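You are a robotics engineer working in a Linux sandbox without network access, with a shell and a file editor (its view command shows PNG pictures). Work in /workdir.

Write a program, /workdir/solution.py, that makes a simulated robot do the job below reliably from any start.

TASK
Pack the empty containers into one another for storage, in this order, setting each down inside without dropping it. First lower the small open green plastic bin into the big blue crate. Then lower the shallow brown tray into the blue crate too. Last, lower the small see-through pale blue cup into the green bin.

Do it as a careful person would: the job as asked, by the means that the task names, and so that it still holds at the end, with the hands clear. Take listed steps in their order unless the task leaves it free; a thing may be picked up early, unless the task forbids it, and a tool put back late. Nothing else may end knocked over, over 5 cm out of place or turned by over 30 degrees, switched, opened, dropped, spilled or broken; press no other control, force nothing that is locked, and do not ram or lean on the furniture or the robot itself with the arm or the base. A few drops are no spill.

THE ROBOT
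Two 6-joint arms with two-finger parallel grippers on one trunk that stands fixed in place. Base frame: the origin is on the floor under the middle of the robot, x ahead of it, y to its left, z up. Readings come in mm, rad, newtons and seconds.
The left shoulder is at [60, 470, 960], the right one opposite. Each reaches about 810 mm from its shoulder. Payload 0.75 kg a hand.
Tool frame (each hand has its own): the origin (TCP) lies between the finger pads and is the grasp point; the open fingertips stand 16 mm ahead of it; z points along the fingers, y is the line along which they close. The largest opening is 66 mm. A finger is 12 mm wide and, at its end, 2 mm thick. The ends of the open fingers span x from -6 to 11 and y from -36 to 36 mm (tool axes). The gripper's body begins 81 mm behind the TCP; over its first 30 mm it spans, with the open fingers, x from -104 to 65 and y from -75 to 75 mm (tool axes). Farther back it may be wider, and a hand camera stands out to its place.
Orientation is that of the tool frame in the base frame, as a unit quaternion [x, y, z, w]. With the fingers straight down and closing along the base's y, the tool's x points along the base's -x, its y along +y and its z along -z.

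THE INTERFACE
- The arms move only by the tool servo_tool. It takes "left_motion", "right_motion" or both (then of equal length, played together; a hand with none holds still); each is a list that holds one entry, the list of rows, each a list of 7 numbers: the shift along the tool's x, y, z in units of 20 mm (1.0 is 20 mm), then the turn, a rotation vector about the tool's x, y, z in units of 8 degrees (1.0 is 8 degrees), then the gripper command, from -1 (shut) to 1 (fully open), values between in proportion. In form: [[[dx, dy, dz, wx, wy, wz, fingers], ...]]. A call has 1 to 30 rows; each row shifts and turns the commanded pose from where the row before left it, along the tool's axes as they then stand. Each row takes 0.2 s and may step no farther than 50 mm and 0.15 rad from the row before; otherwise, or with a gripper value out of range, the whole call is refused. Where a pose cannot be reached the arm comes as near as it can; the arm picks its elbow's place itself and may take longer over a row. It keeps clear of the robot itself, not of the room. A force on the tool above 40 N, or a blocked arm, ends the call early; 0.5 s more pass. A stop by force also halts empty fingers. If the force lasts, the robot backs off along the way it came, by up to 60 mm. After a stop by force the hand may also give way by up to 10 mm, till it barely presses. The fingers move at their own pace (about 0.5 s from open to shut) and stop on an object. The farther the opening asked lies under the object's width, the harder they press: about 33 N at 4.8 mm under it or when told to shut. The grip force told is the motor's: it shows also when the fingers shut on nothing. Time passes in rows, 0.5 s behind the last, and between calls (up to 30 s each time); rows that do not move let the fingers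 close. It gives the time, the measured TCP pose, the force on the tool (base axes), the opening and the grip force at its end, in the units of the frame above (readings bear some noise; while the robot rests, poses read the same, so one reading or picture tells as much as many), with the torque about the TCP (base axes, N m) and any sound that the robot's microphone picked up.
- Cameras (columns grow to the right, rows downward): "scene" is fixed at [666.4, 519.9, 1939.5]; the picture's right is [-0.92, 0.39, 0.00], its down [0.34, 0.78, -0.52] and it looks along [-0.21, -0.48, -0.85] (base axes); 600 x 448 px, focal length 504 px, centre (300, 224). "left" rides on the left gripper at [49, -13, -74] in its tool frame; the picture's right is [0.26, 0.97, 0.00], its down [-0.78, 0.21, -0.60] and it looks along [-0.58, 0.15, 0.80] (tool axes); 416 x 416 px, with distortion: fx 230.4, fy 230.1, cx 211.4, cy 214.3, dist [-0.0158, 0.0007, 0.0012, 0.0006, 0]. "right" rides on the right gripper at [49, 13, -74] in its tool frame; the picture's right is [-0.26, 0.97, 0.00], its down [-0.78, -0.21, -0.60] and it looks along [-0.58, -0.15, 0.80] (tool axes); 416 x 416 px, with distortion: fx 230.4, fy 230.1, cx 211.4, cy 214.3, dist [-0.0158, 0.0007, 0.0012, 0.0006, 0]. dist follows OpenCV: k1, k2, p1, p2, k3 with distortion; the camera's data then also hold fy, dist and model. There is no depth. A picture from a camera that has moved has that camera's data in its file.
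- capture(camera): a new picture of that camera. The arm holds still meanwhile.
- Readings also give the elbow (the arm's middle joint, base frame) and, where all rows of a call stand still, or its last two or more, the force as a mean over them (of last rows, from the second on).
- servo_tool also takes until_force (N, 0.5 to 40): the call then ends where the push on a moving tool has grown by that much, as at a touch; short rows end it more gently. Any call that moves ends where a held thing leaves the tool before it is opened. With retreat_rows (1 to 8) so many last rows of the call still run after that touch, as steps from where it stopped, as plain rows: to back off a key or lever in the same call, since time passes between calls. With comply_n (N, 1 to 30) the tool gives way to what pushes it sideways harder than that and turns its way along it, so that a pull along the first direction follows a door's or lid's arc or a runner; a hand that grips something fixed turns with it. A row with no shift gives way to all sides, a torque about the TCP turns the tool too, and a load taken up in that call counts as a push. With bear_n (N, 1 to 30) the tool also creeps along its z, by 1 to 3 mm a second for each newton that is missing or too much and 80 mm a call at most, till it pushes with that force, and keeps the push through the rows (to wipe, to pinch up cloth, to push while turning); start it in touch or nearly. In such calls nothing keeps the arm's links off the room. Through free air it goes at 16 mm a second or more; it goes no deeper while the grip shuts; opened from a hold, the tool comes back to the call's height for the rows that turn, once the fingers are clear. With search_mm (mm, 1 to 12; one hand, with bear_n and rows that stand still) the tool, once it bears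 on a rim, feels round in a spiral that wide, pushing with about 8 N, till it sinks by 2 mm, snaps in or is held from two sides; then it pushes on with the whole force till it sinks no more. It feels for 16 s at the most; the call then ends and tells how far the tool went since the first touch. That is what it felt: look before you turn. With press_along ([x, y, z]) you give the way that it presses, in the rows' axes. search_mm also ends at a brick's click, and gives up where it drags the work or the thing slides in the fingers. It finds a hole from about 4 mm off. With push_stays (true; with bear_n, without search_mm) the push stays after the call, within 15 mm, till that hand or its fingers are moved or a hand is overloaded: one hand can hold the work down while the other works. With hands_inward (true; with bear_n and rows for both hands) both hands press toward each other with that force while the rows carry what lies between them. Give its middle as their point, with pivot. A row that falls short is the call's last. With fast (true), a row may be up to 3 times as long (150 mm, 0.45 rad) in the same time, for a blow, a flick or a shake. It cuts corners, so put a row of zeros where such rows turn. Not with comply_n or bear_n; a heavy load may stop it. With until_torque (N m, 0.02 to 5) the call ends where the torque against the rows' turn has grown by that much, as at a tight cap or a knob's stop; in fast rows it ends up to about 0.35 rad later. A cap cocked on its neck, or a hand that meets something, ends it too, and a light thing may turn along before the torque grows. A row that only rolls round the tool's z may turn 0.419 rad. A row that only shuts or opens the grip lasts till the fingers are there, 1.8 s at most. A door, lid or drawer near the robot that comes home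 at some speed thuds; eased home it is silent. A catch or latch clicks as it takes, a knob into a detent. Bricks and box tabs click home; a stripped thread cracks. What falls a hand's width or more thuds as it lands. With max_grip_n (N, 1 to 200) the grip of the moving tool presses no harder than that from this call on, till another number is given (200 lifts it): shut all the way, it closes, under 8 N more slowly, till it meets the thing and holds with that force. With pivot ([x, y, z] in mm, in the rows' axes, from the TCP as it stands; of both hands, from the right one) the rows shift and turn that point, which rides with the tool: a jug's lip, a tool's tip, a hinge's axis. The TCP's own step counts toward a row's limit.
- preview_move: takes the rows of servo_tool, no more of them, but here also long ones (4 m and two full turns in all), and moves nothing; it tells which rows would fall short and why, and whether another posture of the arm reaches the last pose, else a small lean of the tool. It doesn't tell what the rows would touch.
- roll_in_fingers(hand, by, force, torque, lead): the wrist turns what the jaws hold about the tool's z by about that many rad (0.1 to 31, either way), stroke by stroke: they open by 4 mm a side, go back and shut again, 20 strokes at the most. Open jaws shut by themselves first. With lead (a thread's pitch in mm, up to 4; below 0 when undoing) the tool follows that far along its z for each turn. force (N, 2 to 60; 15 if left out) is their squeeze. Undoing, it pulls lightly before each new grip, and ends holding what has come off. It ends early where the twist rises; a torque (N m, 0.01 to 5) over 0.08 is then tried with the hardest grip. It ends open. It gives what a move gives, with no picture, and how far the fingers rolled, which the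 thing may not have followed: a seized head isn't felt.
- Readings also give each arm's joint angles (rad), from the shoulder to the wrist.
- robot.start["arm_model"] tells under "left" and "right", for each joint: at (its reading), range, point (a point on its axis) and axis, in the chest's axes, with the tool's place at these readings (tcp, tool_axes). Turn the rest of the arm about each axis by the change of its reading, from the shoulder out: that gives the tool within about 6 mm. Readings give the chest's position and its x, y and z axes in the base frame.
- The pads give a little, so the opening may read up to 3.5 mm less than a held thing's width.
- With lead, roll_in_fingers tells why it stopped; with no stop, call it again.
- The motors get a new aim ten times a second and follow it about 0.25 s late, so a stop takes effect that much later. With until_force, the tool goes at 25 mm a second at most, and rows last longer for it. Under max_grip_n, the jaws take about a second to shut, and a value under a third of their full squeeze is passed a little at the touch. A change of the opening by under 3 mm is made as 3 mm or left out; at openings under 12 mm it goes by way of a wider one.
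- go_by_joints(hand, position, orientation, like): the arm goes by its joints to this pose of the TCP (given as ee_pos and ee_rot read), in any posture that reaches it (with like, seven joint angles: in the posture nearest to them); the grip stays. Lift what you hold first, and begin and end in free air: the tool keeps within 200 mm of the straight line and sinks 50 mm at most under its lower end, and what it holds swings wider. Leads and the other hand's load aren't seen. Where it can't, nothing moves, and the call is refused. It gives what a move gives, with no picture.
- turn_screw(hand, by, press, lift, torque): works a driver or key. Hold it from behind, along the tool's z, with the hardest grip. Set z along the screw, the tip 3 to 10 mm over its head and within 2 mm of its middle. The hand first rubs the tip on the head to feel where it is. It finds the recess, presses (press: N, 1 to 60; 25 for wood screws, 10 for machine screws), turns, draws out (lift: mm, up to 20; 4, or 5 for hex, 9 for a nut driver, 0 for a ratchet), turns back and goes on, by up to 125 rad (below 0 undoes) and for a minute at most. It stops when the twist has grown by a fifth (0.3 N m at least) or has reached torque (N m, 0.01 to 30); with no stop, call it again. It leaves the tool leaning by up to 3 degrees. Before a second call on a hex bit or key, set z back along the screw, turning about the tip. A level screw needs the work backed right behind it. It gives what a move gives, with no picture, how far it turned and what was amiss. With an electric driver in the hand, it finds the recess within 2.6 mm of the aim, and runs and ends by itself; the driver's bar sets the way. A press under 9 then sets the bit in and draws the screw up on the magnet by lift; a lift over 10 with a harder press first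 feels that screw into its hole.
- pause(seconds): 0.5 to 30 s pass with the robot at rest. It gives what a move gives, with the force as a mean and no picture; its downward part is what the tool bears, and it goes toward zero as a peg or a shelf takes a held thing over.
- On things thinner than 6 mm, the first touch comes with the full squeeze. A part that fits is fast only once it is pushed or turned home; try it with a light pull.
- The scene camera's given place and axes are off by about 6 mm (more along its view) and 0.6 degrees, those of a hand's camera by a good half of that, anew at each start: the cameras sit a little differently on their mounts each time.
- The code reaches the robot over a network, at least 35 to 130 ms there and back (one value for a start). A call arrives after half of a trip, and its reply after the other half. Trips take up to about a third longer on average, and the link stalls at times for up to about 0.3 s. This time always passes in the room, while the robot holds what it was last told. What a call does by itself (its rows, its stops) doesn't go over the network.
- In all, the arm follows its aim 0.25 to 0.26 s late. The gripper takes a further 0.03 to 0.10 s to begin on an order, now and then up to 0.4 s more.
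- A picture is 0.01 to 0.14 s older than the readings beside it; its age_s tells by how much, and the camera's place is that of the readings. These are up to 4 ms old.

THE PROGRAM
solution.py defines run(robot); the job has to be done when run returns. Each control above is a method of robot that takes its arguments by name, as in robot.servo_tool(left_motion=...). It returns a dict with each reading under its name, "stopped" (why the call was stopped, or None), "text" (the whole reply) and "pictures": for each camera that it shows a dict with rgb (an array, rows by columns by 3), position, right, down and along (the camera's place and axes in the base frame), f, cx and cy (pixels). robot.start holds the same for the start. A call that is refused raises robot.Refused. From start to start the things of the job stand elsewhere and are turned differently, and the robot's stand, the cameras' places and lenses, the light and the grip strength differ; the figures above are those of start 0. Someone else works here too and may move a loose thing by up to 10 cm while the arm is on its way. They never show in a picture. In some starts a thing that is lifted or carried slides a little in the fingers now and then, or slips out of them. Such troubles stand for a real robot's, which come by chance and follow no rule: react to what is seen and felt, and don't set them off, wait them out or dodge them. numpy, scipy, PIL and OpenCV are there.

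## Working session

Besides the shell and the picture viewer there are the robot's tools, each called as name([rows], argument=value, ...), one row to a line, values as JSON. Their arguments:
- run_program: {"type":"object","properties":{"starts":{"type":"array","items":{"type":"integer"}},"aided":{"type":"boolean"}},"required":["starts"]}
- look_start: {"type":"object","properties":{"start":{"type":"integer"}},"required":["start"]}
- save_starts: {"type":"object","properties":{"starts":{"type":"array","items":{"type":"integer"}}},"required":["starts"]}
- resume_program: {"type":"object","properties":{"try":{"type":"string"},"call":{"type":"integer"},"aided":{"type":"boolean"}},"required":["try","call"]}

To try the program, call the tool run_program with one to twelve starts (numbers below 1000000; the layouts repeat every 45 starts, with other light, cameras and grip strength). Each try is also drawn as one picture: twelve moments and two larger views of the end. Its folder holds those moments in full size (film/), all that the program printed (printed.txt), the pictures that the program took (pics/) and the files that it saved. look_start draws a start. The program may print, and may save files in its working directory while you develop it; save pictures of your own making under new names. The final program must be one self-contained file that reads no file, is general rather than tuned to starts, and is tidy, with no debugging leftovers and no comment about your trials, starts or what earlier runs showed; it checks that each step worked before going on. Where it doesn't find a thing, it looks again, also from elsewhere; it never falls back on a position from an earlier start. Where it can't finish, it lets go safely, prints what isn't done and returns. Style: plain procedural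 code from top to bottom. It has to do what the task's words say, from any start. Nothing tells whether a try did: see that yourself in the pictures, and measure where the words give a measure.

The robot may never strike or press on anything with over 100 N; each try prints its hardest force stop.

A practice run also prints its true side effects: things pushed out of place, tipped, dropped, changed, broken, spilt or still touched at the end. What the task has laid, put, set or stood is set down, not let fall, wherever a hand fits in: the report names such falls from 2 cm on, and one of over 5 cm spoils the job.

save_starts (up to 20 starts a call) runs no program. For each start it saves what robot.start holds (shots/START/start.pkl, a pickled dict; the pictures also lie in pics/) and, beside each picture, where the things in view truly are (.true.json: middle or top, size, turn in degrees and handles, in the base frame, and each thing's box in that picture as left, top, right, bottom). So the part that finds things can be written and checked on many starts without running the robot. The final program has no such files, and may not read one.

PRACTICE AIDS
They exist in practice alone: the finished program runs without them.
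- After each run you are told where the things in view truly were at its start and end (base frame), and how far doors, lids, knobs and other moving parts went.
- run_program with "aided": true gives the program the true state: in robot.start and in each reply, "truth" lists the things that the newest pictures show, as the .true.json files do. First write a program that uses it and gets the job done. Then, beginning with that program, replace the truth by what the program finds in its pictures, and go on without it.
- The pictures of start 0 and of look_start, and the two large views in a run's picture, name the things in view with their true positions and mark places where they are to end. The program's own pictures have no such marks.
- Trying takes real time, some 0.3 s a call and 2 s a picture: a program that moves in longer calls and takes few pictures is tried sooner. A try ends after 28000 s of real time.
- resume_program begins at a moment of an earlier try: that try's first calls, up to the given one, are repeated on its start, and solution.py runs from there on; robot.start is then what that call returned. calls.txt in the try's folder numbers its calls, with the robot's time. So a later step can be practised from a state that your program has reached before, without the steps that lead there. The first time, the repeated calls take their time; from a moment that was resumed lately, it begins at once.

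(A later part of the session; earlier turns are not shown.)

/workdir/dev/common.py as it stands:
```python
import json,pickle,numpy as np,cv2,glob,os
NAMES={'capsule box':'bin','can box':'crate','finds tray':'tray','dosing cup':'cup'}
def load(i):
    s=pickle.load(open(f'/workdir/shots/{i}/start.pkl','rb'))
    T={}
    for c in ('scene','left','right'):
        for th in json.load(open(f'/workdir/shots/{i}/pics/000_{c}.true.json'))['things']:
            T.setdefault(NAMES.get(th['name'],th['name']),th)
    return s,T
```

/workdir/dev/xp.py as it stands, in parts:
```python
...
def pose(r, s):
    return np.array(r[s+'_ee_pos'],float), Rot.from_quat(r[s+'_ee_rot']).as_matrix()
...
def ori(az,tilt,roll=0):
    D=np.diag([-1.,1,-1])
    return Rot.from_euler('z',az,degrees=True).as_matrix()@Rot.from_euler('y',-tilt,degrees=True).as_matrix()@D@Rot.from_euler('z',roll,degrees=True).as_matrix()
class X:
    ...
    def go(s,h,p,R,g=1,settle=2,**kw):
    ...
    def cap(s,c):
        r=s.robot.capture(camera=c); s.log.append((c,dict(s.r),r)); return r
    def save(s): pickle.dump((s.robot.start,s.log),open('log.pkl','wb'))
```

run_program(starts=[8])

```text
start 8: the program ran to its end; ended at 24 s after 17 calls; force stops 0; side effects: none; picture: runs/004_start8/film.png
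truly, at the start (base frame, mm): capsule box middle [370.0, -384.0, 935.0], turned 172.0 degrees; can box middle [495.0, -65.0, 994.0], turned -90.0 degrees; finds tray middle [459.0, 271.0, 921.0], turned 64.0 degrees; dosing cup middle [563.0, -369.0, 939.0], turned -54.0 degrees; freshener button middle [618.0, -722.0, 1079.0], slid to -0.0 (shut 0.0, open 4.0); scouring sponge middle [628.0, 249.0, 987.0]; tap spout middle [731.0, 436.0, 1105.0], turned to -37.0 degrees (shut -37.0, open 20.0); air freshener middle [618.0, -722.0, 989.0], turned -125.0 degrees
truly, at the end (base frame, mm): capsule box middle [370.0, -384.0, 935.0], turned 172.0 degrees; can box middle [495.0, -65.0, 994.0], turned -90.0 degrees; finds tray middle [459.0, 271.0, 921.0], turned 64.0 degrees; dosing cup middle [563.0, -369.0, 939.0], turned -54.0 degrees; tap spout middle [731.0, 436.0, 1105.0], turned to -37.0 degrees (shut -37.0, open 20.0); scouring sponge middle [628.0, 249.0, 987.0]; lid middle [682.0, 153.0, 997.0], turned -100.0 degrees; freshener button middle [618.0, -722.0, 1079.0], slid to -0.0 (shut 0.0, open 4.0); dish cloth middle [641.0, 249.0, 953.0], its own corners [[640.0, 297.0, 946.0], [634.0, 291.0, 947.0], [569.0, 276.0, 941.0], [585.0, 281.0, 950.0]], 38% lying open; pine oil bottle middle [682.0, 153.0, 959.0], turned -100.0 degrees; sponge middle [625.0, 240.0, 928.0]; air freshener middle [618.0, -722.0, 989.0], turned -125.0 degrees
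truly, parts that move: freshener button slides from 0 (shut) to 4 (open) mm: -0 at the start, -0 to -0 on the way, -0 at the end; tap spout turns from -37 (shut) to 20 (open) degrees: -37 at the start, -37 to -37 on the way, -37 at the end
left 2.4 [ 400.  420. 1350.] [-4.9  0.2 -1.4] [0.06 0.52 0.07] [-10.5, 3.2, -21.3] 66.0 None
left 4.7 [ 680.  180. 1400.] [-92.5  79.8 -17.1] [ 4.95 14.46  4.85] [-6.1, 3.9, -5.4] 66.0 None
left 7.0 [ 680.  180. 1400.] [-92.3  79.2 -17.5] [ 5.1  14.36  4.84] [-0.4, 1.7, 3.8] 6.8 None
left 10.0 [ 680.  180. 1400.] [-85.9  75.7 -28.9] [ 5.18 15.7   4.78] [1.6, 0.3, -2.4] 6.8 None
left 13.0 [ 680.  180. 1400.] [-88.5  77.6 -25.2] [ 5.06 15.37  4.84] [-8.1, 4.1, -11.6] 6.8 None
left 16.1 [ 680.  180. 1400.] [-81.9  74.9 -35.1] [ 5.53 16.16  4.87] [16.0, -6.1, 13.8] 66.0 None
left 19.5 [ 680.  180. 1400.] [-90.9  78.3 -20.8] [ 5.   14.76  4.69] [-3.3, 1.2, -2.0] 66.0 None
left 21.8 [ 680.  180. 1400.] [-82.6  74.7 -33.6] [ 5.6  15.84  4.58] [16.0, -8.0, 14.2] 6.8 None
left 23.6 [ 680.  180. 1400.] [-81.   73.7 -36.9] [-80.29  47.36  17.73] [20.5, -8.0, 17.1] 6.8 None
```

```bash
cd /workdir; cat > dev/v1.py <<'E'
import sys; sys.path.insert(0,'/workdir/dev')
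from xp import *
import cv2
st,log=pickle.load(open(sys.argv[1]+'/log.pkl','rb'))
ims=[]
for c,r,cp in log[:8]:
    P=cp['pictures'][c]
    p,R=pose(r,'left')
    def pr(X):
        d=X-P['position']; return np.array([d@P['right'],d@P['down']])/(d@P['along'])*P['f']+[P['cx'],P['cy']]
    c0=pr(p-R[:,2]*110); S=2.2
    M=np.array([[S,0,225-S*c0[0]],[0,S,225-S*c0[1]]])
    im=cv2.warpAffine((255*(P['rgb'][...,::-1]/255.)**0.55).astype(np.uint8),M,(450,450),flags=cv2.INTER_CUBIC)
    q=lambda X: tuple((M@np.append(pr(p+R@np.array(X,float)),1)).round().astype(int))
    cv2.line(im,q([0,0,16]),q([0,0,-200]),(0,0,255),1)
    for z in (0,-81,-111,-200):
        cv2.line(im,q([-104,0,z]),q([65,0,z]),(0,255,0),1) if abs(R[2,0])<.8 else None
        cv2.line(im,q([0,-75,z]),q([0,75,z]),(255,0,0),1) if abs(R[2,1])<.8 else None
    ims.append(im)
cv2.imwrite('/workdir/dev/v.png',np.vstack([np.hstack(ims[:4]),np.hstack(ims[4:8])]))
E
python3 dev/v1.py runs/004_start8
```

```text
(no output)
```

View /workdir/dev/v.png

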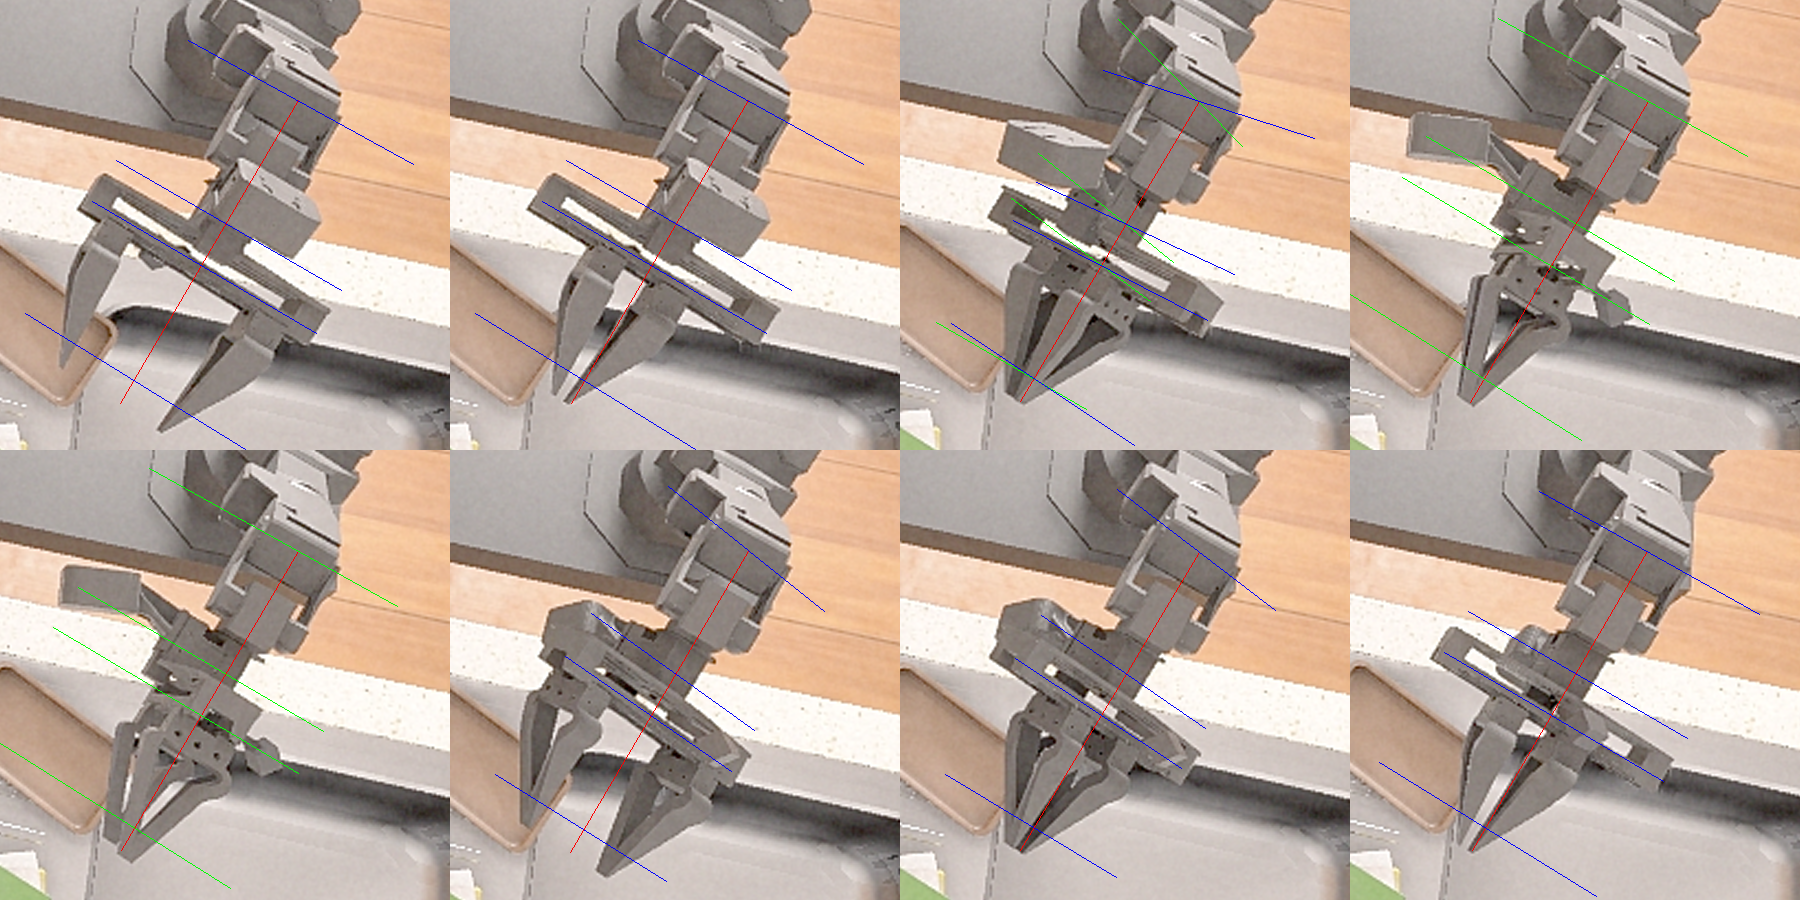

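```bash
cd /workdir; cat > dev/v1.py <<'E'
import sys; sys.path.insert(0,'/workdir/dev')
from xp import *
import cv2
st,log=pickle.load(open(sys.argv[1]+'/log.pkl','rb'))
ims=[]
for k,ax in [(1,1),(3,0),(0,1)]:
    c,r,cp=log[k]
    P=cp['pictures'][c]
    p,R=pose(r,'left')
    S=2.4
    u,v=np.meshgrid(np.arange(-130,130,1/S),np.arange(-330,30,1/S))
    X=p+u[...,None]*R[:,ax]+v[...,None]*R[:,2]
    d=X-P['position']; z=d@P['along']
    im=cv2.remap((255*(P['rgb'][...,::-1]/255.)**0.55).astype(np.uint8),(d@P['right']/z*P['f']+P['cx']).astype(np.float32),(d@P['down']/z*P['f']+P['cy']).astype(np.float32),cv2.INTER_CUBIC)
    o=im.copy()
    for a in range(-120,121,20):
        cv2.line(o,(int((a+130)*S),0),(int((a+130)*S),900),(255,0,0),1); cv2.putText(im,str(a),(int((a+130)*S)-12,12),0,.38,(0,0,255))
    for a in range(-320,21,20):
        cv2.line(o,(0,int((a+330)*S)),(900,int((a+330)*S)),(255,0,0),1); cv2.putText(im,str(a),(0,int((a+330)*S)),0,.38,(0,0,255))
    ims.append(cv2.addWeighted(im,.8,o,.2,0))
    print(R.T@(P['position']-p))
cv2.imwrite('/workdir/dev/v.png',np.hstack(ims))
E
python3 dev/v1.py runs/004_start8
```

```text
[-692.46910505 -128.00065985    2.71102038]
[-133.07295147  697.71516109  -14.3545661 ]
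[-691.7898314  -130.58406029    2.72990319]
```

View /workdir/dev/v.png

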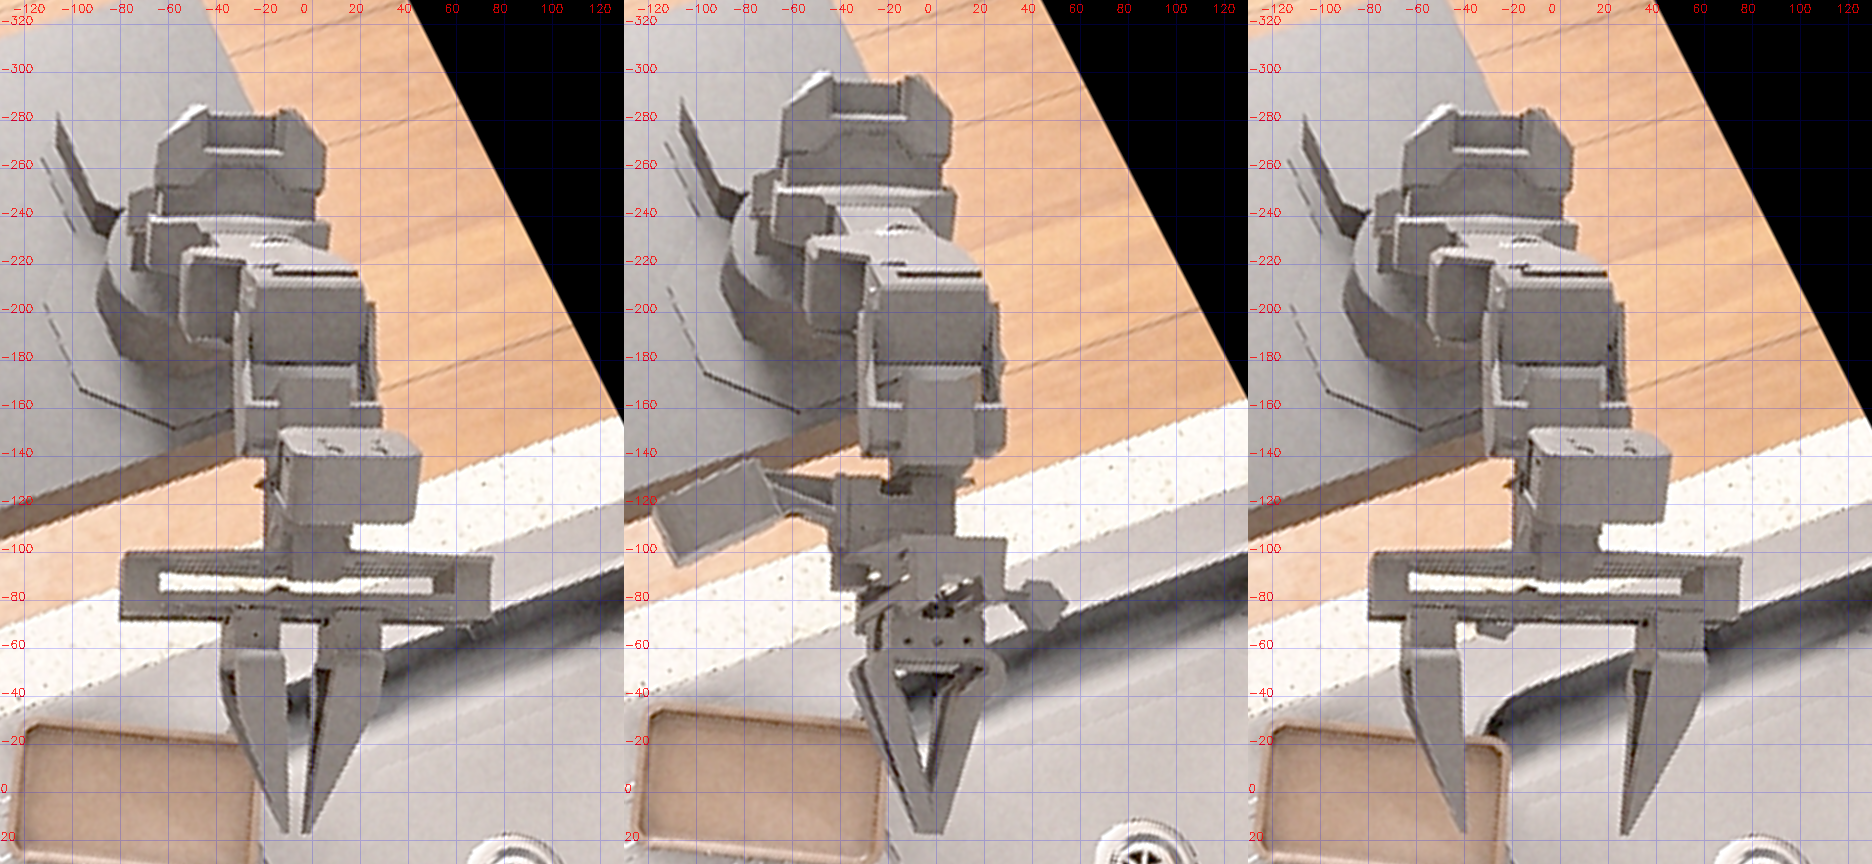

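```bash
cd /workdir/dev; cat > kin.py <<'E'
import numpy as np
UPPER,FORE,HAND=305.9,300.0,199.7
BENT=np.arctan2(59.55,300)
SH={'left':np.array([60.,470,960]),'right':np.array([60.,-470,960])}
def ik(side,p,R):
    """vectorised; returns elbow,wrist,slack(mm),q"""
    sh=SH[side]
    w=p-HAND*R[...,2]
    d=w-sh
    r=np.hypot(d[...,0],d[...,1]); L=np.hypot(r,d[...,2])
    az=np.arctan2(d[...,1],d[...,0])
    Lc=np.clip(L,100,UPPER+FORE-1e-3)
    a=np.arccos((UPPER**2+Lc**2-FORE**2)/(2*UPPER*Lc))
    el=np.arctan2(d[...,2],r)+a
    e=sh+UPPER*np.stack([np.cos(el)*np.cos(az),np.cos(el)*np.sin(az),np.sin(el)],-1)
    f=w-e; f/=np.linalg.norm(f,axis=-1,keepdims=True)
    s=np.stack([-np.sin(az),np.cos(az),0*az],-1)
    dn=np.cross(s,f)
    z=R[...,2]
    q5=np.arccos(np.clip((z*f).sum(-1),-1,1))
    q4=np.arctan2((z*s).sum(-1),(z*dn).sum(-1))
    ax=np.cross(f,z); ax/=np.linalg.norm(ax,axis=-1,keepdims=True)+1e-9
    q6=np.arctan2(-(R[...,0]*ax).sum(-1),(R[...,1]*ax).sum(-1))
    return e,w,L,np.stack([az,np.pi/2-el-BENT,q4,q5,q6],-1)
def boxpts(x,y,z,step=18):
    g=[np.linspace(a,b,max(2,int(np.ceil((b-a)/step))+1)) for a,b in (x,y,z)]
    P=np.stack(np.meshgrid(*g,indexing='ij'),-1).reshape(-1,3)
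    edge=sum(((P[:,i]==g[i][0])|(P[:,i]==g[i][-1])).astype(int) for i in range(3))
    return P[edge>=2]
def hand_pts(side,gap):
    cy=13 if side=='right' else -13
    P=[boxpts((-20,20),(-76,76),(-100,-72),26),boxpts((33,63),(cy-13,cy+13),(-90,-66),40),boxpts((-110,-58),(-22,22),(-138,-95),45),boxpts((-42,33),(-18,18),(-135,-75),40)]
    for z,w,t in((14,9,2),(-15,20,15),(-55,32,28)):
        P.append([(sx*w,sy*(gap/2+t),z) for sx in(-1,1) for sy in(-1,1)])
    P=np.vstack(P)
    P=np.c_[P,np.zeros(len(P))]
    return np.vstack([P,[(0,0,z,36) for z in(-150,-175,-200)]])
def body(side,p,R,gap):
    e,w,L,q=ik(side,p,R)
    H=hand_pts(side,gap)
    P=p[...,None,:]+np.einsum('...ij,nj->...ni',R,H[:,:3])
    t=np.linspace(0.08,0.8,10)
    A=w[...,None,:]+t[:,None]*(e-w)[...,None,:]
    return np.concatenate([P,A],-2),np.r_[H[:,3],np.where(t<.5,30,18)],L,q
def rrect(x,y,a,b,r):
    qx=np.abs(x)-a+r; qy=np.abs(y)-b+r
    return np.hypot(np.maximum(qx,0),np.maximum(qy,0))+np.minimum(np.maximum(qx,qy),0)-r
def comb(a,b): return np.hypot(np.maximum(a,0),np.maximum(b,0))+np.minimum(np.maximum(a,b),0)
def local(P,c,yaw):
    d=P[...,:2]-c[:2]; co,si=np.cos(yaw),np.sin(yaw)
    return d[...,0]*co+d[...,1]*si,-d[...,0]*si+d[...,1]*co
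def frame(phi,th):
    y=np.stack([-np.sin(phi),np.cos(phi),0*phi],-1)
    z=np.stack([np.cos(phi)*np.sin(th),np.sin(phi)*np.sin(th),-np.cos(th)],-1)
    return np.stack([np.cross(y,z),y,z],-1)
E
cat > reach.py <<'E'
from common import *
from kin import *
s,_=load(0)
for h in('left','right'):
    from scipy.spatial.transform import Rotation as Rot
    print(ik(h,np.array(s[h+'_ee_pos']),Rot.from_quat(s[h+'_ee_rot']).as_matrix()))
rng=np.random.default_rng(0)
def best(side,c,yaw,z,gap,Lmax):
    def ev(X):
        p=np.c_[X[:,:2],np.full(len(X),z)]; R=frame(X[:,2],X[:,3])
        P,rad,L,q=body(side,p,R,gap)
        u,v=local(P,c,yaw)
        d=(comb(-rrect(u,v,183,163,10),P[...,2]-1074)-rad).min(-1)
        return d-3*np.maximum(L-Lmax,0)-300*np.maximum(q[:,3]-2.15,0)
    X=np.c_[c[:2]+rng.uniform(-130,130,(3000,2)),rng.uniform(-np.pi,np.pi,3000),rng.uniform(-.7,.7,3000)]
    f=ev(X)
    for it in range(14):
        k=np.argsort(-f)[:60]; X=X[k]; f=f[k]
        N=np.repeat(X,10,0)+rng.normal(size=(600,4))*[15,15,.2,.12]*.8**it
        N[:,3]=N[:,3].clip(-.7,.7)
        X=np.r_[X,N]; f=np.r_[f,ev(N)]
    k=f.argmax(); return f'{f[k]:4.0f} phi{np.degrees(X[k,2]):5.0f} th{np.degrees(X[k,3]):4.0f}'
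for i in range(35):
    s,T=load(i); c=np.array(T['crate']['centre']); yaw=np.radians(T['crate']['yaw'])
    print(i,c[:2],'Rbin',best('right',c,yaw,962,25,598),'| Ltray',best('left',c,yaw,941,25,598))
E
python3 reach.py
```

```text
(array([  17.17378448,  469.94705566, 1262.88730984]), array([ 301.69818802,  470.29880181, 1357.99640544]), np.float64(465.6385316033231), array([ 1.23625941e-03, -3.36415071e-01,  1.41758796e-05,  1.89939293e+00,
       -3.24079326e-03]))
(array([  17.58625492, -469.96536207, 1262.9453466 ]), array([ 302.19797064, -470.19779524, 1357.79321032]), np.float64(465.7245261760035), array([-8.16667436e-04, -3.35053346e-01,  2.09844058e-03,  1.90047788e+00,
        2.14525838e-03]))
0 [524. -51.] Rbin   56 phi   54 th  19 | Ltray   27 phi  -62 th  18
1 [483.  51.] Rbin   44 phi   64 th  22 | Ltray   55 phi  -42 th  11
2 [568.  82.] Rbin   17 phi   46 th  37 | Ltray   43 phi  -44 th  15
3 [495. -56.] Rbin   62 phi   32 th  18 | Ltray   31 phi  -68 th  16
4 [562.  87.] Rbin   17 phi   49 th  37 | Ltray   45 phi  -57 th  13
5 [488.  47.] Rbin   44 phi   66 th  22 | Ltray   54 phi  -43 th  10
6 [503.  88.] Rbin   31 phi   59 th  29 | Ltray   58 phi  -57 th  10
7 [498.  27.] Rbin   46 phi   65 th  20 | Ltray   47 phi  -38 th  12
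8 [495. -65.] Rbin   64 phi   53 th  17 | Ltray   30 phi  -63 th  16
9 [520.  37.] Rbin   39 phi   62 th  25 | Ltray   45 phi  -52 th  13
10 [443.   9.] Rbin   60 phi   55 th  12 | Ltray   54 phi  -59 th  11
11 [470.  87.] Rbin   38 phi   62 th  26 | Ltray   64 phi  -56 th   8
12 [502.  30.] Rbin   45 phi   61 th  21 | Ltray   47 phi  -53 th  11
13 [492.  46.] Rbin   44 phi   61 th  21 | Ltray   52 phi  -60 th  10
14 [538.  84.] Rbin   23 phi   55 th  34 | Ltray   50 phi  -43 th  11
15 [449.  -3.] Rbin   61 phi   51 th  10 | Ltray   50 phi  -73 th  10
16 [523. -76.] Rbin   59 phi   40 th  17 | Ltray   23 phi  -59 th  21
17 [520.  37.] Rbin   39 phi   63 th  25 | Ltray   45 phi  -52 th  14
18 [566.  83.] Rbin   17 phi   51 th  37 | Ltray   44 phi  -49 th  14
19 [470. -13.] Rbin   59 phi   41 th  19 | Ltray   45 phi  -38 th  14
20 [490.  62.] Rbin   39 phi   69 th  25 | Ltray   54 phi  -33 th   9
21 [520.  37.] Rbin   39 phi   64 th  24 | Ltray   45 phi  -52 th  13
22 [520.  37.] Rbin   39 phi   63 th  24 | Ltray   45 phi  -52 th  14
23 [ 550. -257.] Rbin   77 phi   48 th   7 | Ltray  -53 phi  -69 th  39
24 [423.  90.] Rbin   46 phi   65 th  20 | Ltray   75 phi  -75 th   0
25 [520.  37.] Rbin   39 phi   63 th  25 | Ltray   45 phi  -53 th  13
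26 [470.  87.] Rbin   38 phi   63 th  25 | Ltray   64 phi  -56 th   8
27 [536.  48.] Rbin   34 phi   55 th  28 | Ltray   42 phi  -53 th  14
28 [512.  87.] Rbin   28 phi   56 th  30 | Ltray   56 phi  -61 th  10
29 [520.  37.] Rbin   39 phi   63 th  25 | Ltray   45 phi  -52 th  14
30 [476.  84.] Rbin   37 phi   66 th  26 | Ltray   62 phi  -35 th  11
31 [508. -68.] Rbin   62 phi   57 th  17 | Ltray   27 phi  -62 th  18
32 [499. -48.] Rbin   60 phi   66 th  18 | Ltray   32 phi  -55 th  14
33 [547. -57.] Rbin   51 phi   38 th  19 | Ltray   22 phi  -60 th  22
34 [462.  53.] Rbin   48 phi   53 th  18 | Ltray   57 phi  -72 th   8
```

```bash
cd /workdir; cat > solution.py <<'E'
import sys; sys.path.insert(0,'/workdir/dev')
from xp import *
import kin
NAMES={'capsule box':'bin','can box':'crate','finds tray':'tray','dosing cup':'cup'}
def run(robot):
    x=X(robot)
    T={NAMES.get(t['name']):np.array(t['centre']) for t in robot.start['truth']}
    def view(h,name,back,z,tilt,roll=0,daz=0,g=1):
        d=T[name][:2]-kin.SH[h][:2]; az=np.arctan2(d[1],d[0]); L=np.linalg.norm(d)
        while True:
            p=np.r_[kin.SH[h][:2]+d*(L-back)/L,z]; R=ori(np.degrees(az)+daz,tilt,roll)
            e,w,Lw,q=kin.ik(h,p,R)
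            if Lw<595 and q[3]<2.15: break
            back+=10
        x.go(h,p,R,g); x.cap(h)
    view('right','bin',60,1170,0)
    view('right','bin',30,1120,0,30)
    view('right','bin',30,1120,0,-30)
    view('right','bin',20,1040,0)
    view('right','bin',60,1020,20)
    view('right','bin',60,1170,10)
    view('right','cup',120,1130,5)
    view('right','cup',50,1050,25,0,-10)
    view('right','cup',120,1170,10)
    view('right','crate',300,1230,10)
    view('right','crate',250,1200,20,g=-0.8)
    view('right','crate',180,1160,25,g=-0.8)
    view('right','crate',300,1230,10)
    x.go('right',(300,-470,1200),ori(0,0))
    view('left','tray',60,1170,0)
    view('left','tray',30,1100,0,30)
    view('left','tray',30,1100,0,-30)
    view('left','tray',20,1030,0)
    view('left','tray',60,1000,15)
    view('left','tray',60,1170,10)
    view('left','crate',300,1230,10)
    view('left','crate',250,1200,20,g=-0.8)
    view('left','crate',180,1160,25,g=-0.8)
    view('left','crate',300,1230,10)
    x.go('left',(300,470,1200),ori(0,0))
    x.save()
E
```

```text
(no output)
```

run_program(starts=[9,32,1], aided=true)

```text
start 9: the program ran to its end; ended at 49 s after 48 calls; force stops 0; side effects: boiler box door is still touched; picture: runs/005_start9/film.png
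truly, at the start (base frame, mm): capsule box middle [399.0, -390.0, 935.0], turned 123.0 degrees; can box middle [520.0, 37.0, 994.0], turned -90.0 degrees; finds tray middle [471.0, 363.0, 921.0], turned -84.0 degrees; dosing cup middle [614.0, -369.0, 939.0], turned -137.0 degrees; freshener button middle [618.0, -622.0, 1079.0], slid to -0.0 (shut 0.0, open 4.0); scouring sponge middle [628.0, 349.0, 987.0]; air freshener middle [618.0, -622.0, 989.0], turned -125.0 degrees; dish cloth middle [641.0, 349.0, 953.0], its own corners [[640.0, 397.0, 946.0], [634.0, 391.0, 947.0], [569.0, 376.0, 941.0], [585.0, 381.0, 950.0]], 38% lying open; sponge middle [625.0, 340.0, 928.0]; tap spout middle [731.0, 536.0, 1105.0], turned to -37.0 degrees (shut -37.0, open 20.0)
truly, at the end (base frame, mm): capsule box middle [399.0, -390.0, 935.0], turned 123.0 degrees; can box middle [520.0, 37.0, 994.0], turned -90.0 degrees; finds tray middle [491.0, 340.0, 921.0], turned -84.0 degrees; dosing cup middle [614.0, -369.0, 939.0], turned -137.0 degrees; scouring sponge middle [628.0, 349.0, 987.0]; dish cloth middle [641.0, 349.0, 953.0], its own corners [[640.0, 397.0, 946.0], [634.0, 391.0, 947.0], [569.0, 376.0, 941.0], [585.0, 381.0, 950.0]], 38% lying open; sponge middle [625.0, 340.0, 928.0]; tap spout middle [731.0, 536.0, 1105.0], turned to -37.0 degrees (shut -37.0, open 20.0)
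truly, parts that move: freshener button slides from 0 (shut) to 4 (open) mm: -0 at the start, -0 to -0 on the way, -0 at the end; tap spout turns from -37 (shut) to 20 (open) degrees: -37 at the start, -37 to -37 on the way, -37 at the end; boiler spur switch turns from -10 (shut) to 10 (open) degrees: 10 at the start, 10 to 10 on the way, 10 at the end; cold tap turns from 0 (shut) to 90 (open) degrees: 0 at the start, 0 to 0 on the way, 0 at the end; hot tap turns from 0 (shut) to 90 (open) degrees: -0 at the start, -0 to -0 on the way, -0 at the end
-0.42  0.59 -0.04] [11.9, 2.7, 5.9] 66.0 None
right 12.1 [ 340.60401909 -403.78076246 1170.        ] [-1.5 -0.1 -3.7] [-0.22 -0.2   0.08] [-10.1, -2.8, -14.6] 66.0 None
right 14.1 [ 495.94585271 -390.522507   1130.        ] [-2.4 -0.2 -0.5] [-0.35  0.02  0.22] [-22.9, -3.0, -16.9] 66.0 None
right 15.9 [ 564.81077196 -377.96771125 1050.        ] [ 2.9 -2.1 -9.6] [-0.53  1.1  -0.1 ] [17.4, 2.9, 6.5] 66.0 None
right 17.8 [ 495.94585271 -390.522507   1170.        ] [-0.8  0.4 -1.2] [-0.33  0.18 -0.22] [-23.0, -3.3, -19.6] 66.0 None
right 20.4 [ 318.41638039 -185.18020683 1230.        ] [-0.8  0.3 -2. ] [-0.48 -0.37 -0.21] [-12.0, -16.4, -24.0] 66.0 None
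right 21.8 [ 352.01365033 -148.15017236 1200.        ] [  3.1   5.9 -11.6] [-1.62  0.4   0.01] [8.8, 10.3, 8.6] 6.6 None
right 23.4 [ 399.04982824  -96.3081241  1160.        ] [-3.   0.9 -5.5] [-1.34  0.14  0.19] [-14.1, -16.3, -13.7] 6.6 None
right 25.3 [ 318.41638039 -185.18020683 1230.        ] [  2.6   5.7 -16.5] [-1.78  0.8   0.1 ] [-1.5, 0.0, -11.1] 66.0 None
right 26.7 [ 300. -470. 1200.] [ 16.4 218.    9. ] [ 1.86 -5.36 36.12] [-11.3, -10.6, -16.6] 66.0 stopped in row 5 (right hand): the arm was blocked; the commanded pose is now the measured one
left 28.7 [ 412.93546938  378.11655663 1170.        ] [-0.9 -2.3 -1.2] [0.14 0.21 0.34] [-15.2, 5.7, -14.0] 66.0 None
left 30.7 [ 441.96773469  370.55827832 1100.        ] [ 0.  -2.5  3. ] [ 0.23 -0.34  0.18] [1.9, -0.4, 6.4] 66.0 None
left 33.5 [ 441.96773469  370.55827832 1100.        ] [-0.3 -1.9 -2. ] [ 0.18  0.37 -0.35] [-4.6, 0.4, -3.4] 66.0 None
left 35.5 [ 451.64515646  368.03885221 1030.        ] [ 0.2 -0.9  3. ] [ 0.34 -0.04  0.  ] [2.4, -1.5, 7.6] 66.0 None
left 37.1 [ 412.93546938  378.11655663 1000.        ] [ 1.8 -1.2 -7. ] [ 0.6   1.37 -0.07] [14.3, -4.8, 3.8] 66.0 None
left 39.2 [ 412.93546938  378.11655663 1170.        ] [-2.3 -1.6 -1.9] [ 0.26  0.13 -0.04] [-12.1, 3.7, -12.9] 66.0 None
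left 41.4 [ 301.55394421  242.62422208 1230.        ] [-1.1  0.2 -4.8] [ 0.49 -0.07 -0.04] [-8.5, 9.8, -16.2] 66.0 None
left 42.8 [ 337.96162017  208.3535184  1200.        ] [-0.6 -1.  -2.2] [ 0.85  0.21 -0.1 ] [4.1, -4.0, 8.3] 5.9 None
left 44.4 [ 388.93236652  160.37453325 1160.        ] [-0.8 -0.1 -2.1] [ 0.83  0.19 -0.1 ] [-5.8, 6.4, -3.5] 5.9 None
left 46.3 [ 301.55394421  242.62422208 1230.        ] [  5.6  -5.  -10.1] [1.63 0.96 0.01] [-2.3, 0.5, -10.4] 66.0 None
left 48.7 [ 300.  470. 1200.] [ 5.8 -2.8 -0.6] [0.11 0.57 0.  ] [12.4, -1.3, 10.2] 66.0 None

start 32: the program ran to its end; ended at 50 s after 48 calls; force stops 0; side effects: boiler box door is still touched; picture: runs/005_start32/film.png
truly, at the start (base frame, mm): capsule box middle [366.0, -410.0, 935.0], turned -71.0 degrees; can box middle [499.0, -48.0, 994.0], turned -173.0 degrees; finds tray middle [483.0, 276.0, 921.0], turned 172.0 degrees; dosing cup middle [577.0, -463.0, 939.0], turned -83.0 degrees; freshener button middle [618.0, -722.0, 1079.0], slid to -0.0 (shut 0.0, open 4.0); scouring sponge middle [628.0, 249.0, 987.0]; tap spout middle [731.0, 436.0, 1105.0], turned to -37.0 degrees (shut -37.0, open 20.0); air freshener middle [618.0, -722.0, 989.0], turned -125.0 degrees
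truly, at the end (base frame, mm): capsule box middle [366.0, -410.0, 935.0], turned -71.0 degrees; can box middle [499.0, -48.0, 994.0], turned -173.0 degrees; finds tray middle [483.0, 276.0, 921.0], turned 172.0 degrees; dosing cup middle [577.0, -463.0, 939.0], turned -83.0 degrees; tap spout middle [731.0, 436.0, 1105.0], turned to -37.0 degrees (shut -37.0, open 20.0); scouring sponge middle [628.0, 249.0, 987.0]; room light switch middle [245.0, -790.0, 1174.0], turned to 10.0 degrees (shut -10.0, open 10.0)
truly, parts that move: freshener button slides from 0 (shut) to 4 (open) mm: -0 at the start, -0 to -0 on the way, -0 at the end; tap spout turns from -37 (shut) to 20 (open) degrees: -37 at the start, -37 to -37 on the way, -37 at the end; boiler spur switch turns from -10 (shut) to 10 (open) degrees: 10 at the start, 10 to 10 on the way, 10 at the end; cold tap turns from 0 (shut) to 90 (open) degrees: 0 at the start, 0 to 0 on the way, 0 at the end; hot tap turns from 0 (shut) to 90 (open) degrees: -0 at the start, -0 to -0 on the way, -0 at the end; room light switch turns from -10 (shut) to 10 (open) degrees: 10 at the start, 10 to 10 on the way, 10 at the end
764 1020.        ] [ 1.4  0.1 -2. ] [-0.31  0.53  0.28] [9.9, 2.8, 4.6] 66.0 None
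right 11.9 [ 307.12117502 -421.54486764 1170.        ] [-0.7  0.2 -0.8] [-0.15 -0.39  0.3 ] [-7.0, -2.4, -10.2] 66.0 None
right 13.9 [ 457.01099782 -464.62460931 1130.        ] [-0.8  1.1  0.1] [0.18 0.19 0.38] [-15.9, 0.8, -11.4] 66.0 None
right 15.8 [ 527.00458242 -463.67692055 1050.        ] [ 1.   0.1 -3.5] [0.07 1.02 0.29] [8.9, 0.0, 5.3] 66.0 None
right 17.6 [ 457.01099782 -464.62460931 1170.        ] [ 0.7  1.1 -3.1] [0.04 0.48 0.03] [-9.6, 0.9, -11.3] 66.0 None
right 20.2 [ 282.72168163 -255.90307598 1230.        ] [ 1.6  2.6 -3. ] [-0.47  0.04  0.18] [-3.6, -5.7, -12.4] 66.0 None
right 21.7 [ 318.76806802 -221.25256331 1200.        ] [ 2.6  4.  -4.6] [-1.21  0.51  0.12] [9.0, 6.6, 11.3] 5.8 None
right 23.3 [ 369.23300898 -172.74184559 1160.        ] [-1.6  0.5  1.8] [-0.55 -0.12 -0.09] [-2.7, -2.7, 1.1] 5.8 None
right 25.1 [ 282.72168163 -255.90307598 1230.        ] [ 3.5  5.3 -7. ] [-1.32  0.69 -0.2 ] [2.0, -0.3, -8.5] 66.0 None
right 26.8 [ 300. -470. 1200.] [ -8.8 123.8  12. ] [ 1.5  -3.93 24.95] [-8.6, 4.8, -6.3] 66.0 stopped in row 6 (right hand): the arm was blocked; the commanded pose is now the measured one
left 29.2 [ 428.46221659  301.01260043 1170.        ] [-0.8  2.  -1. ] [0.23 0.54 0.29] [-18.0, 9.2, -17.6] 66.0 None
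left 31.2 [ 455.73110829  288.50630022 1100.        ] [-0.1  0.5  2.3] [ 0.31 -0.16  0.38] [4.6, -1.1, 7.5] 66.0 None
left 34.0 [ 455.73110829  288.50630022 1100.        ] [0.3 0.1 0.8] [ 0.35 -0.1  -0.2 ] [-5.9, 3.3, -1.7] 66.0 None
left 36.0 [ 464.82073886  284.33753348 1030.        ] [-0.1  0.2  2.3] [0.25 0.06 0.15] [3.2, -2.1, 7.0] 66.0 None
left 37.6 [ 428.46221659  301.01260043 1000.        ] [ 0.7 -0.9 -9.1] [1.14 1.59 0.17] [14.6, -7.5, 3.6] 66.0 None
left 39.7 [ 428.46221659  301.01260043 1170.        ] [-1.2  0.6 -1.1] [0.42 0.05 0.22] [-15.2, 6.0, -14.8] 66.0 None
left 41.9 [ 305.03913301  180.86498657 1230.        ] [-0.5  0.4 -1.9] [ 0.38  0.09 -0.  ] [-9.9, 13.1, -20.1] 66.0 None
left 43.3 [ 337.36594417  142.72082214 1200.        ] [ 4.  -3.6 -9.9] [1.86 1.   0.09] [12.4, -13.8, 15.6] 7.2 None
left 45.0 [ 382.6234798    89.31899194 1160.        ] [-1.   3.1 -4.3] [1.17 0.43 0.25] [-10.9, 15.1, -12.2] 7.2 None
left 46.8 [ 305.03913301  180.86498657 1230.        ] [  3.1  -6.8 -10.7] [ 1.54  0.94 -0.05] [-2.0, 3.0, -11.9] 66.0 None
left 49.6 [ 300.  470. 1200.] [ 5.4 -0.5 -2.3] [-0.11  0.46  0.  ] [11.5, -1.3, 10.6] 66.0 None

start 1: the program ran to its end; ended at 51 s after 48 calls; force stops 0; side effects: boiler box door is still touched; picture: runs/005_start1/film.png
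truly, at the start (base frame, mm): capsule box middle [420.0, -354.0, 935.0], turned 175.0 degrees; can box middle [483.0, 51.0, 994.0], turned 180.0 degrees; finds tray middle [455.0, 337.0, 921.0], turned 114.0 degrees; dosing cup middle [606.0, -320.0, 939.0], turned -145.0 degrees; freshener button middle [618.0, -622.0, 1079.0], slid to -0.0 (shut 0.0, open 4.0); scouring sponge middle [628.0, 349.0, 987.0]; air freshener middle [618.0, -622.0, 989.0], turned -125.0 degrees; dish cloth middle [641.0, 349.0, 953.0], its own corners [[640.0, 397.0, 946.0], [634.0, 391.0, 947.0], [569.0, 376.0, 941.0], [585.0, 381.0, 950.0]], 38% lying open; sponge middle [625.0, 340.0, 928.0]; tap spout middle [731.0, 536.0, 1105.0], turned to -37.0 degrees (shut -37.0, open 20.0)
truly, at the end (base frame, mm): capsule box middle [420.0, -354.0, 935.0], turned 175.0 degrees; can box middle [483.0, 51.0, 994.0], turned 180.0 degrees; finds tray middle [455.0, 337.0, 921.0], turned 114.0 degrees; dosing cup middle [606.0, -320.0, 939.0], turned -145.0 degrees; scouring sponge middle [628.0, 349.0, 987.0]; dish cloth middle [641.0, 349.0, 953.0], its own corners [[640.0, 397.0, 946.0], [634.0, 391.0, 947.0], [569.0, 376.0, 941.0], [585.0, 381.0, 950.0]], 38% lying open; sponge middle [625.0, 340.0, 928.0]; tap spout middle [731.0, 536.0, 1105.0], turned to -37.0 degrees (shut -37.0, open 20.0)
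truly, parts that move: freshener button slides from 0 (shut) to 4 (open) mm: -0 at the start, -0 to -0 on the way, -0 at the end; tap spout turns from -37 (shut) to 20 (open) degrees: -37 at the start, -37 to -37 on the way, -37 at the end; cold tap turns from 0 (shut) to 90 (open) degrees: 0 at the start, 0 to 0 on the way, 0 at the end; hot tap turns from 0 (shut) to 90 (open) degrees: -0 at the start, -0 to -0 on the way, -0 at the end
  0.9 -3.5] [-0.52  1.03  0.08] [12.1, 4.3, 4.1] 66.0 None
right 12.9 [ 362.89150537 -372.40162605 1170.        ] [-1.8 -0.7 -0.6] [-0.04 -0.11 -0.08] [-11.0, -1.6, -12.6] 66.0 None
right 14.8 [ 490.28722924 -351.78922274 1130.        ] [-0.3  2.9 -0.6] [-0.16  0.35  0.39] [-20.1, -5.3, -14.3] 66.0 None
right 16.8 [ 557.78634552 -333.24550947 1050.        ] [  3.   -0.3 -16.9] [-0.47  1.75  0.08] [22.0, 5.4, 5.4] 66.0 None
right 18.7 [ 490.28722924 -351.78922274 1170.        ] [-0.7  1.5 -2. ] [-0.31 -0.    0.07] [-19.9, -4.8, -17.1] 66.0 None
right 21.4 [ 293.90637162 -181.9025541  1230.        ] [ 0.8  0.2 -2.7] [-0.45 -0.01  0.17] [-8.5, -11.2, -17.4] 66.0 None
right 22.9 [ 325.42197635 -143.08546175 1200.        ] [ 3.4  4.  -8.7] [-1.73  0.67  0.23] [11.8, 13.5, 15.6] 6.1 None
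right 24.7 [ 369.54382297  -88.74153246 1160.        ] [-0.9 -0.1 -2.5] [-0.84  0.01  0.25] [-6.6, -8.3, -4.2] 6.1 None
right 26.7 [ 293.90637162 -181.9025541  1230.        ] [  6.    7.9 -11.4] [-1.71  0.81 -0.15] [0.9, -0.8, -9.5] 66.0 None
right 28.2 [ 300. -470. 1200.] [ -3.7 234.1  14.5] [ 2.22 -5.62 40.61] [-10.2, -10.8, -20.0] 66.0 stopped in row 4 (right hand): the arm was blocked; the commanded pose is now the measured one
left 30.2 [ 398.13684719  356.1463274  1170.        ] [-0.6  1.6 -2.3] [ 0.21 -0.15  0.31] [-13.4, 5.4, -13.1] 66.0 None
left 32.3 [ 426.5684236  346.5731637 1100.       ] [-0.9  1.   1.7] [ 0.16 -0.2   0.3 ] [-3.6, 1.4, 2.2] 66.0 None
left 35.3 [ 426.5684236  346.5731637 1100.       ] [-0.9  0.7  0.3] [ 0.23  0.02 -0.14] [-1.4, 0.9, 3.1] 66.0 None
left 37.4 [ 436.04561573  343.38210913 1030.        ] [-0.5  0.9  2.5] [ 0.21 -0.15  0.19] [1.5, -1.8, 7.2] 66.0 None
left 39.1 [ 398.13684719  356.1463274  1000.        ] [ 2.5  0.5 -8.2] [0.79 1.37 0.22] [13.3, -5.0, 3.3] 66.0 None
left 41.3 [ 398.13684719  356.1463274  1170.        ] [-3.3 -0.3  0.6] [ 0.3  -0.28  0.15] [-12.3, 4.8, -12.1] 66.0 None
left 43.4 [ 269.86261756  262.12189892 1230.        ] [ 3.8 -5.7 -9.3] [1.72 0.87 0.24] [2.5, -1.1, -7.0] 66.0 None
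left 44.9 [ 305.38551463  226.93491577 1200.        ] [ 2.7 -5.  -6.4] [1.63 0.67 0.19] [10.4, -9.8, 11.5] 7.0 None
left 46.7 [ 355.11757053  177.67313935 1160.        ] [-1.5 -0.8  2.9] [ 0.49 -0.42  0.09] [-0.5, 0.5, 5.7] 7.0 None
left 48.6 [ 269.86261756  262.12189892 1230.        ] [  3.3  -8.7 -10.1] [ 1.55  0.68 -0.12] [1.5, -2.5, -6.1] 66.0 None
left 51.2 [ 300.  470. 1200.] [ 0.2 -0.3  2.9] [ 0.   -0.57 -0.11] [2.9, -1.6, 6.9] 66.0 None
```

```bash
cd /workdir; python3 -c "
import cv2,numpy as np
ims=[cv2.imread(f) for f in ['runs/005_start9/film/'+sorted(__import__('os').listdir('runs/005_start9/film'))[-1],'shots/26/pics/000_scene.png','shots/10/pics/000_scene.png','shots/29/pics/000_scene.png','shots/23/pics/000_scene.png','shots/31/pics/000_scene.png']]
print([i.shape for i in ims])
ims=[cv2.resize(i,(600,448)) for i in ims]
cv2.imwrite('dev/v.png',np.vstack([np.hstack(ims[:3]),np.hstack(ims[3:])]))"; grep -n "^right" runs/005_start9/printed.txt | cut -c1-200 | head -8
```

```text
[(400, 640, 3), (448, 600, 3), (448, 600, 3), (448, 600, 3), (448, 600, 3), (448, 600, 3)]
1:right 1.6 [ 340.60401909 -403.78076246 1170.        ] [-1.  -0.6 -1.2] [-0.01  0.11 -0.18] [-11.2, -3.7, -13.8] 66.0 None
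2:right 3.6 [ 369.80200955 -396.89038123 1120.        ] [-1.5 -0.6  4.9] [ 0.05 -0.47  0.51] [2.8, 2.3, 10.5] 66.0 None
3:right 6.4 [ 369.80200955 -396.89038123 1120.        ] [ 0.6 -0.6  1.2] [-0.09 -0.4  -0.21] [-1.6, -0.8, -1.0] 66.0 None
4:right 8.4 [ 379.53467303 -394.59358749 1040.        ] [ 1.2 -0.4  3.7] [-0.16 -0.6   0.05] [2.0, 0.0, 8.4] 66.0 None
5:right 10.1 [ 340.60401909 -403.78076246 1020.        ] [ 3.6  0.6 -3.4] [-0.42  0.59 -0.04] [11.9, 2.7, 5.9] 66.0 None
6:right 12.1 [ 340.60401909 -403.78076246 1170.        ] [-1.5 -0.1 -3.7] [-0.22 -0.2   0.08] [-10.1, -2.8, -14.6] 66.0 None
7:right 14.1 [ 495.94585271 -390.522507   1130.        ] [-2.4 -0.2 -0.5] [-0.35  0.02  0.22] [-22.9, -3.0, -16.9] 66.0 None
8:right 15.9 [ 564.81077196 -377.96771125 1050.        ] [ 2.9 -2.1 -9.6] [-0.53  1.1  -0.1 ] [17.4, 2.9, 6.5] 66.0 None
```

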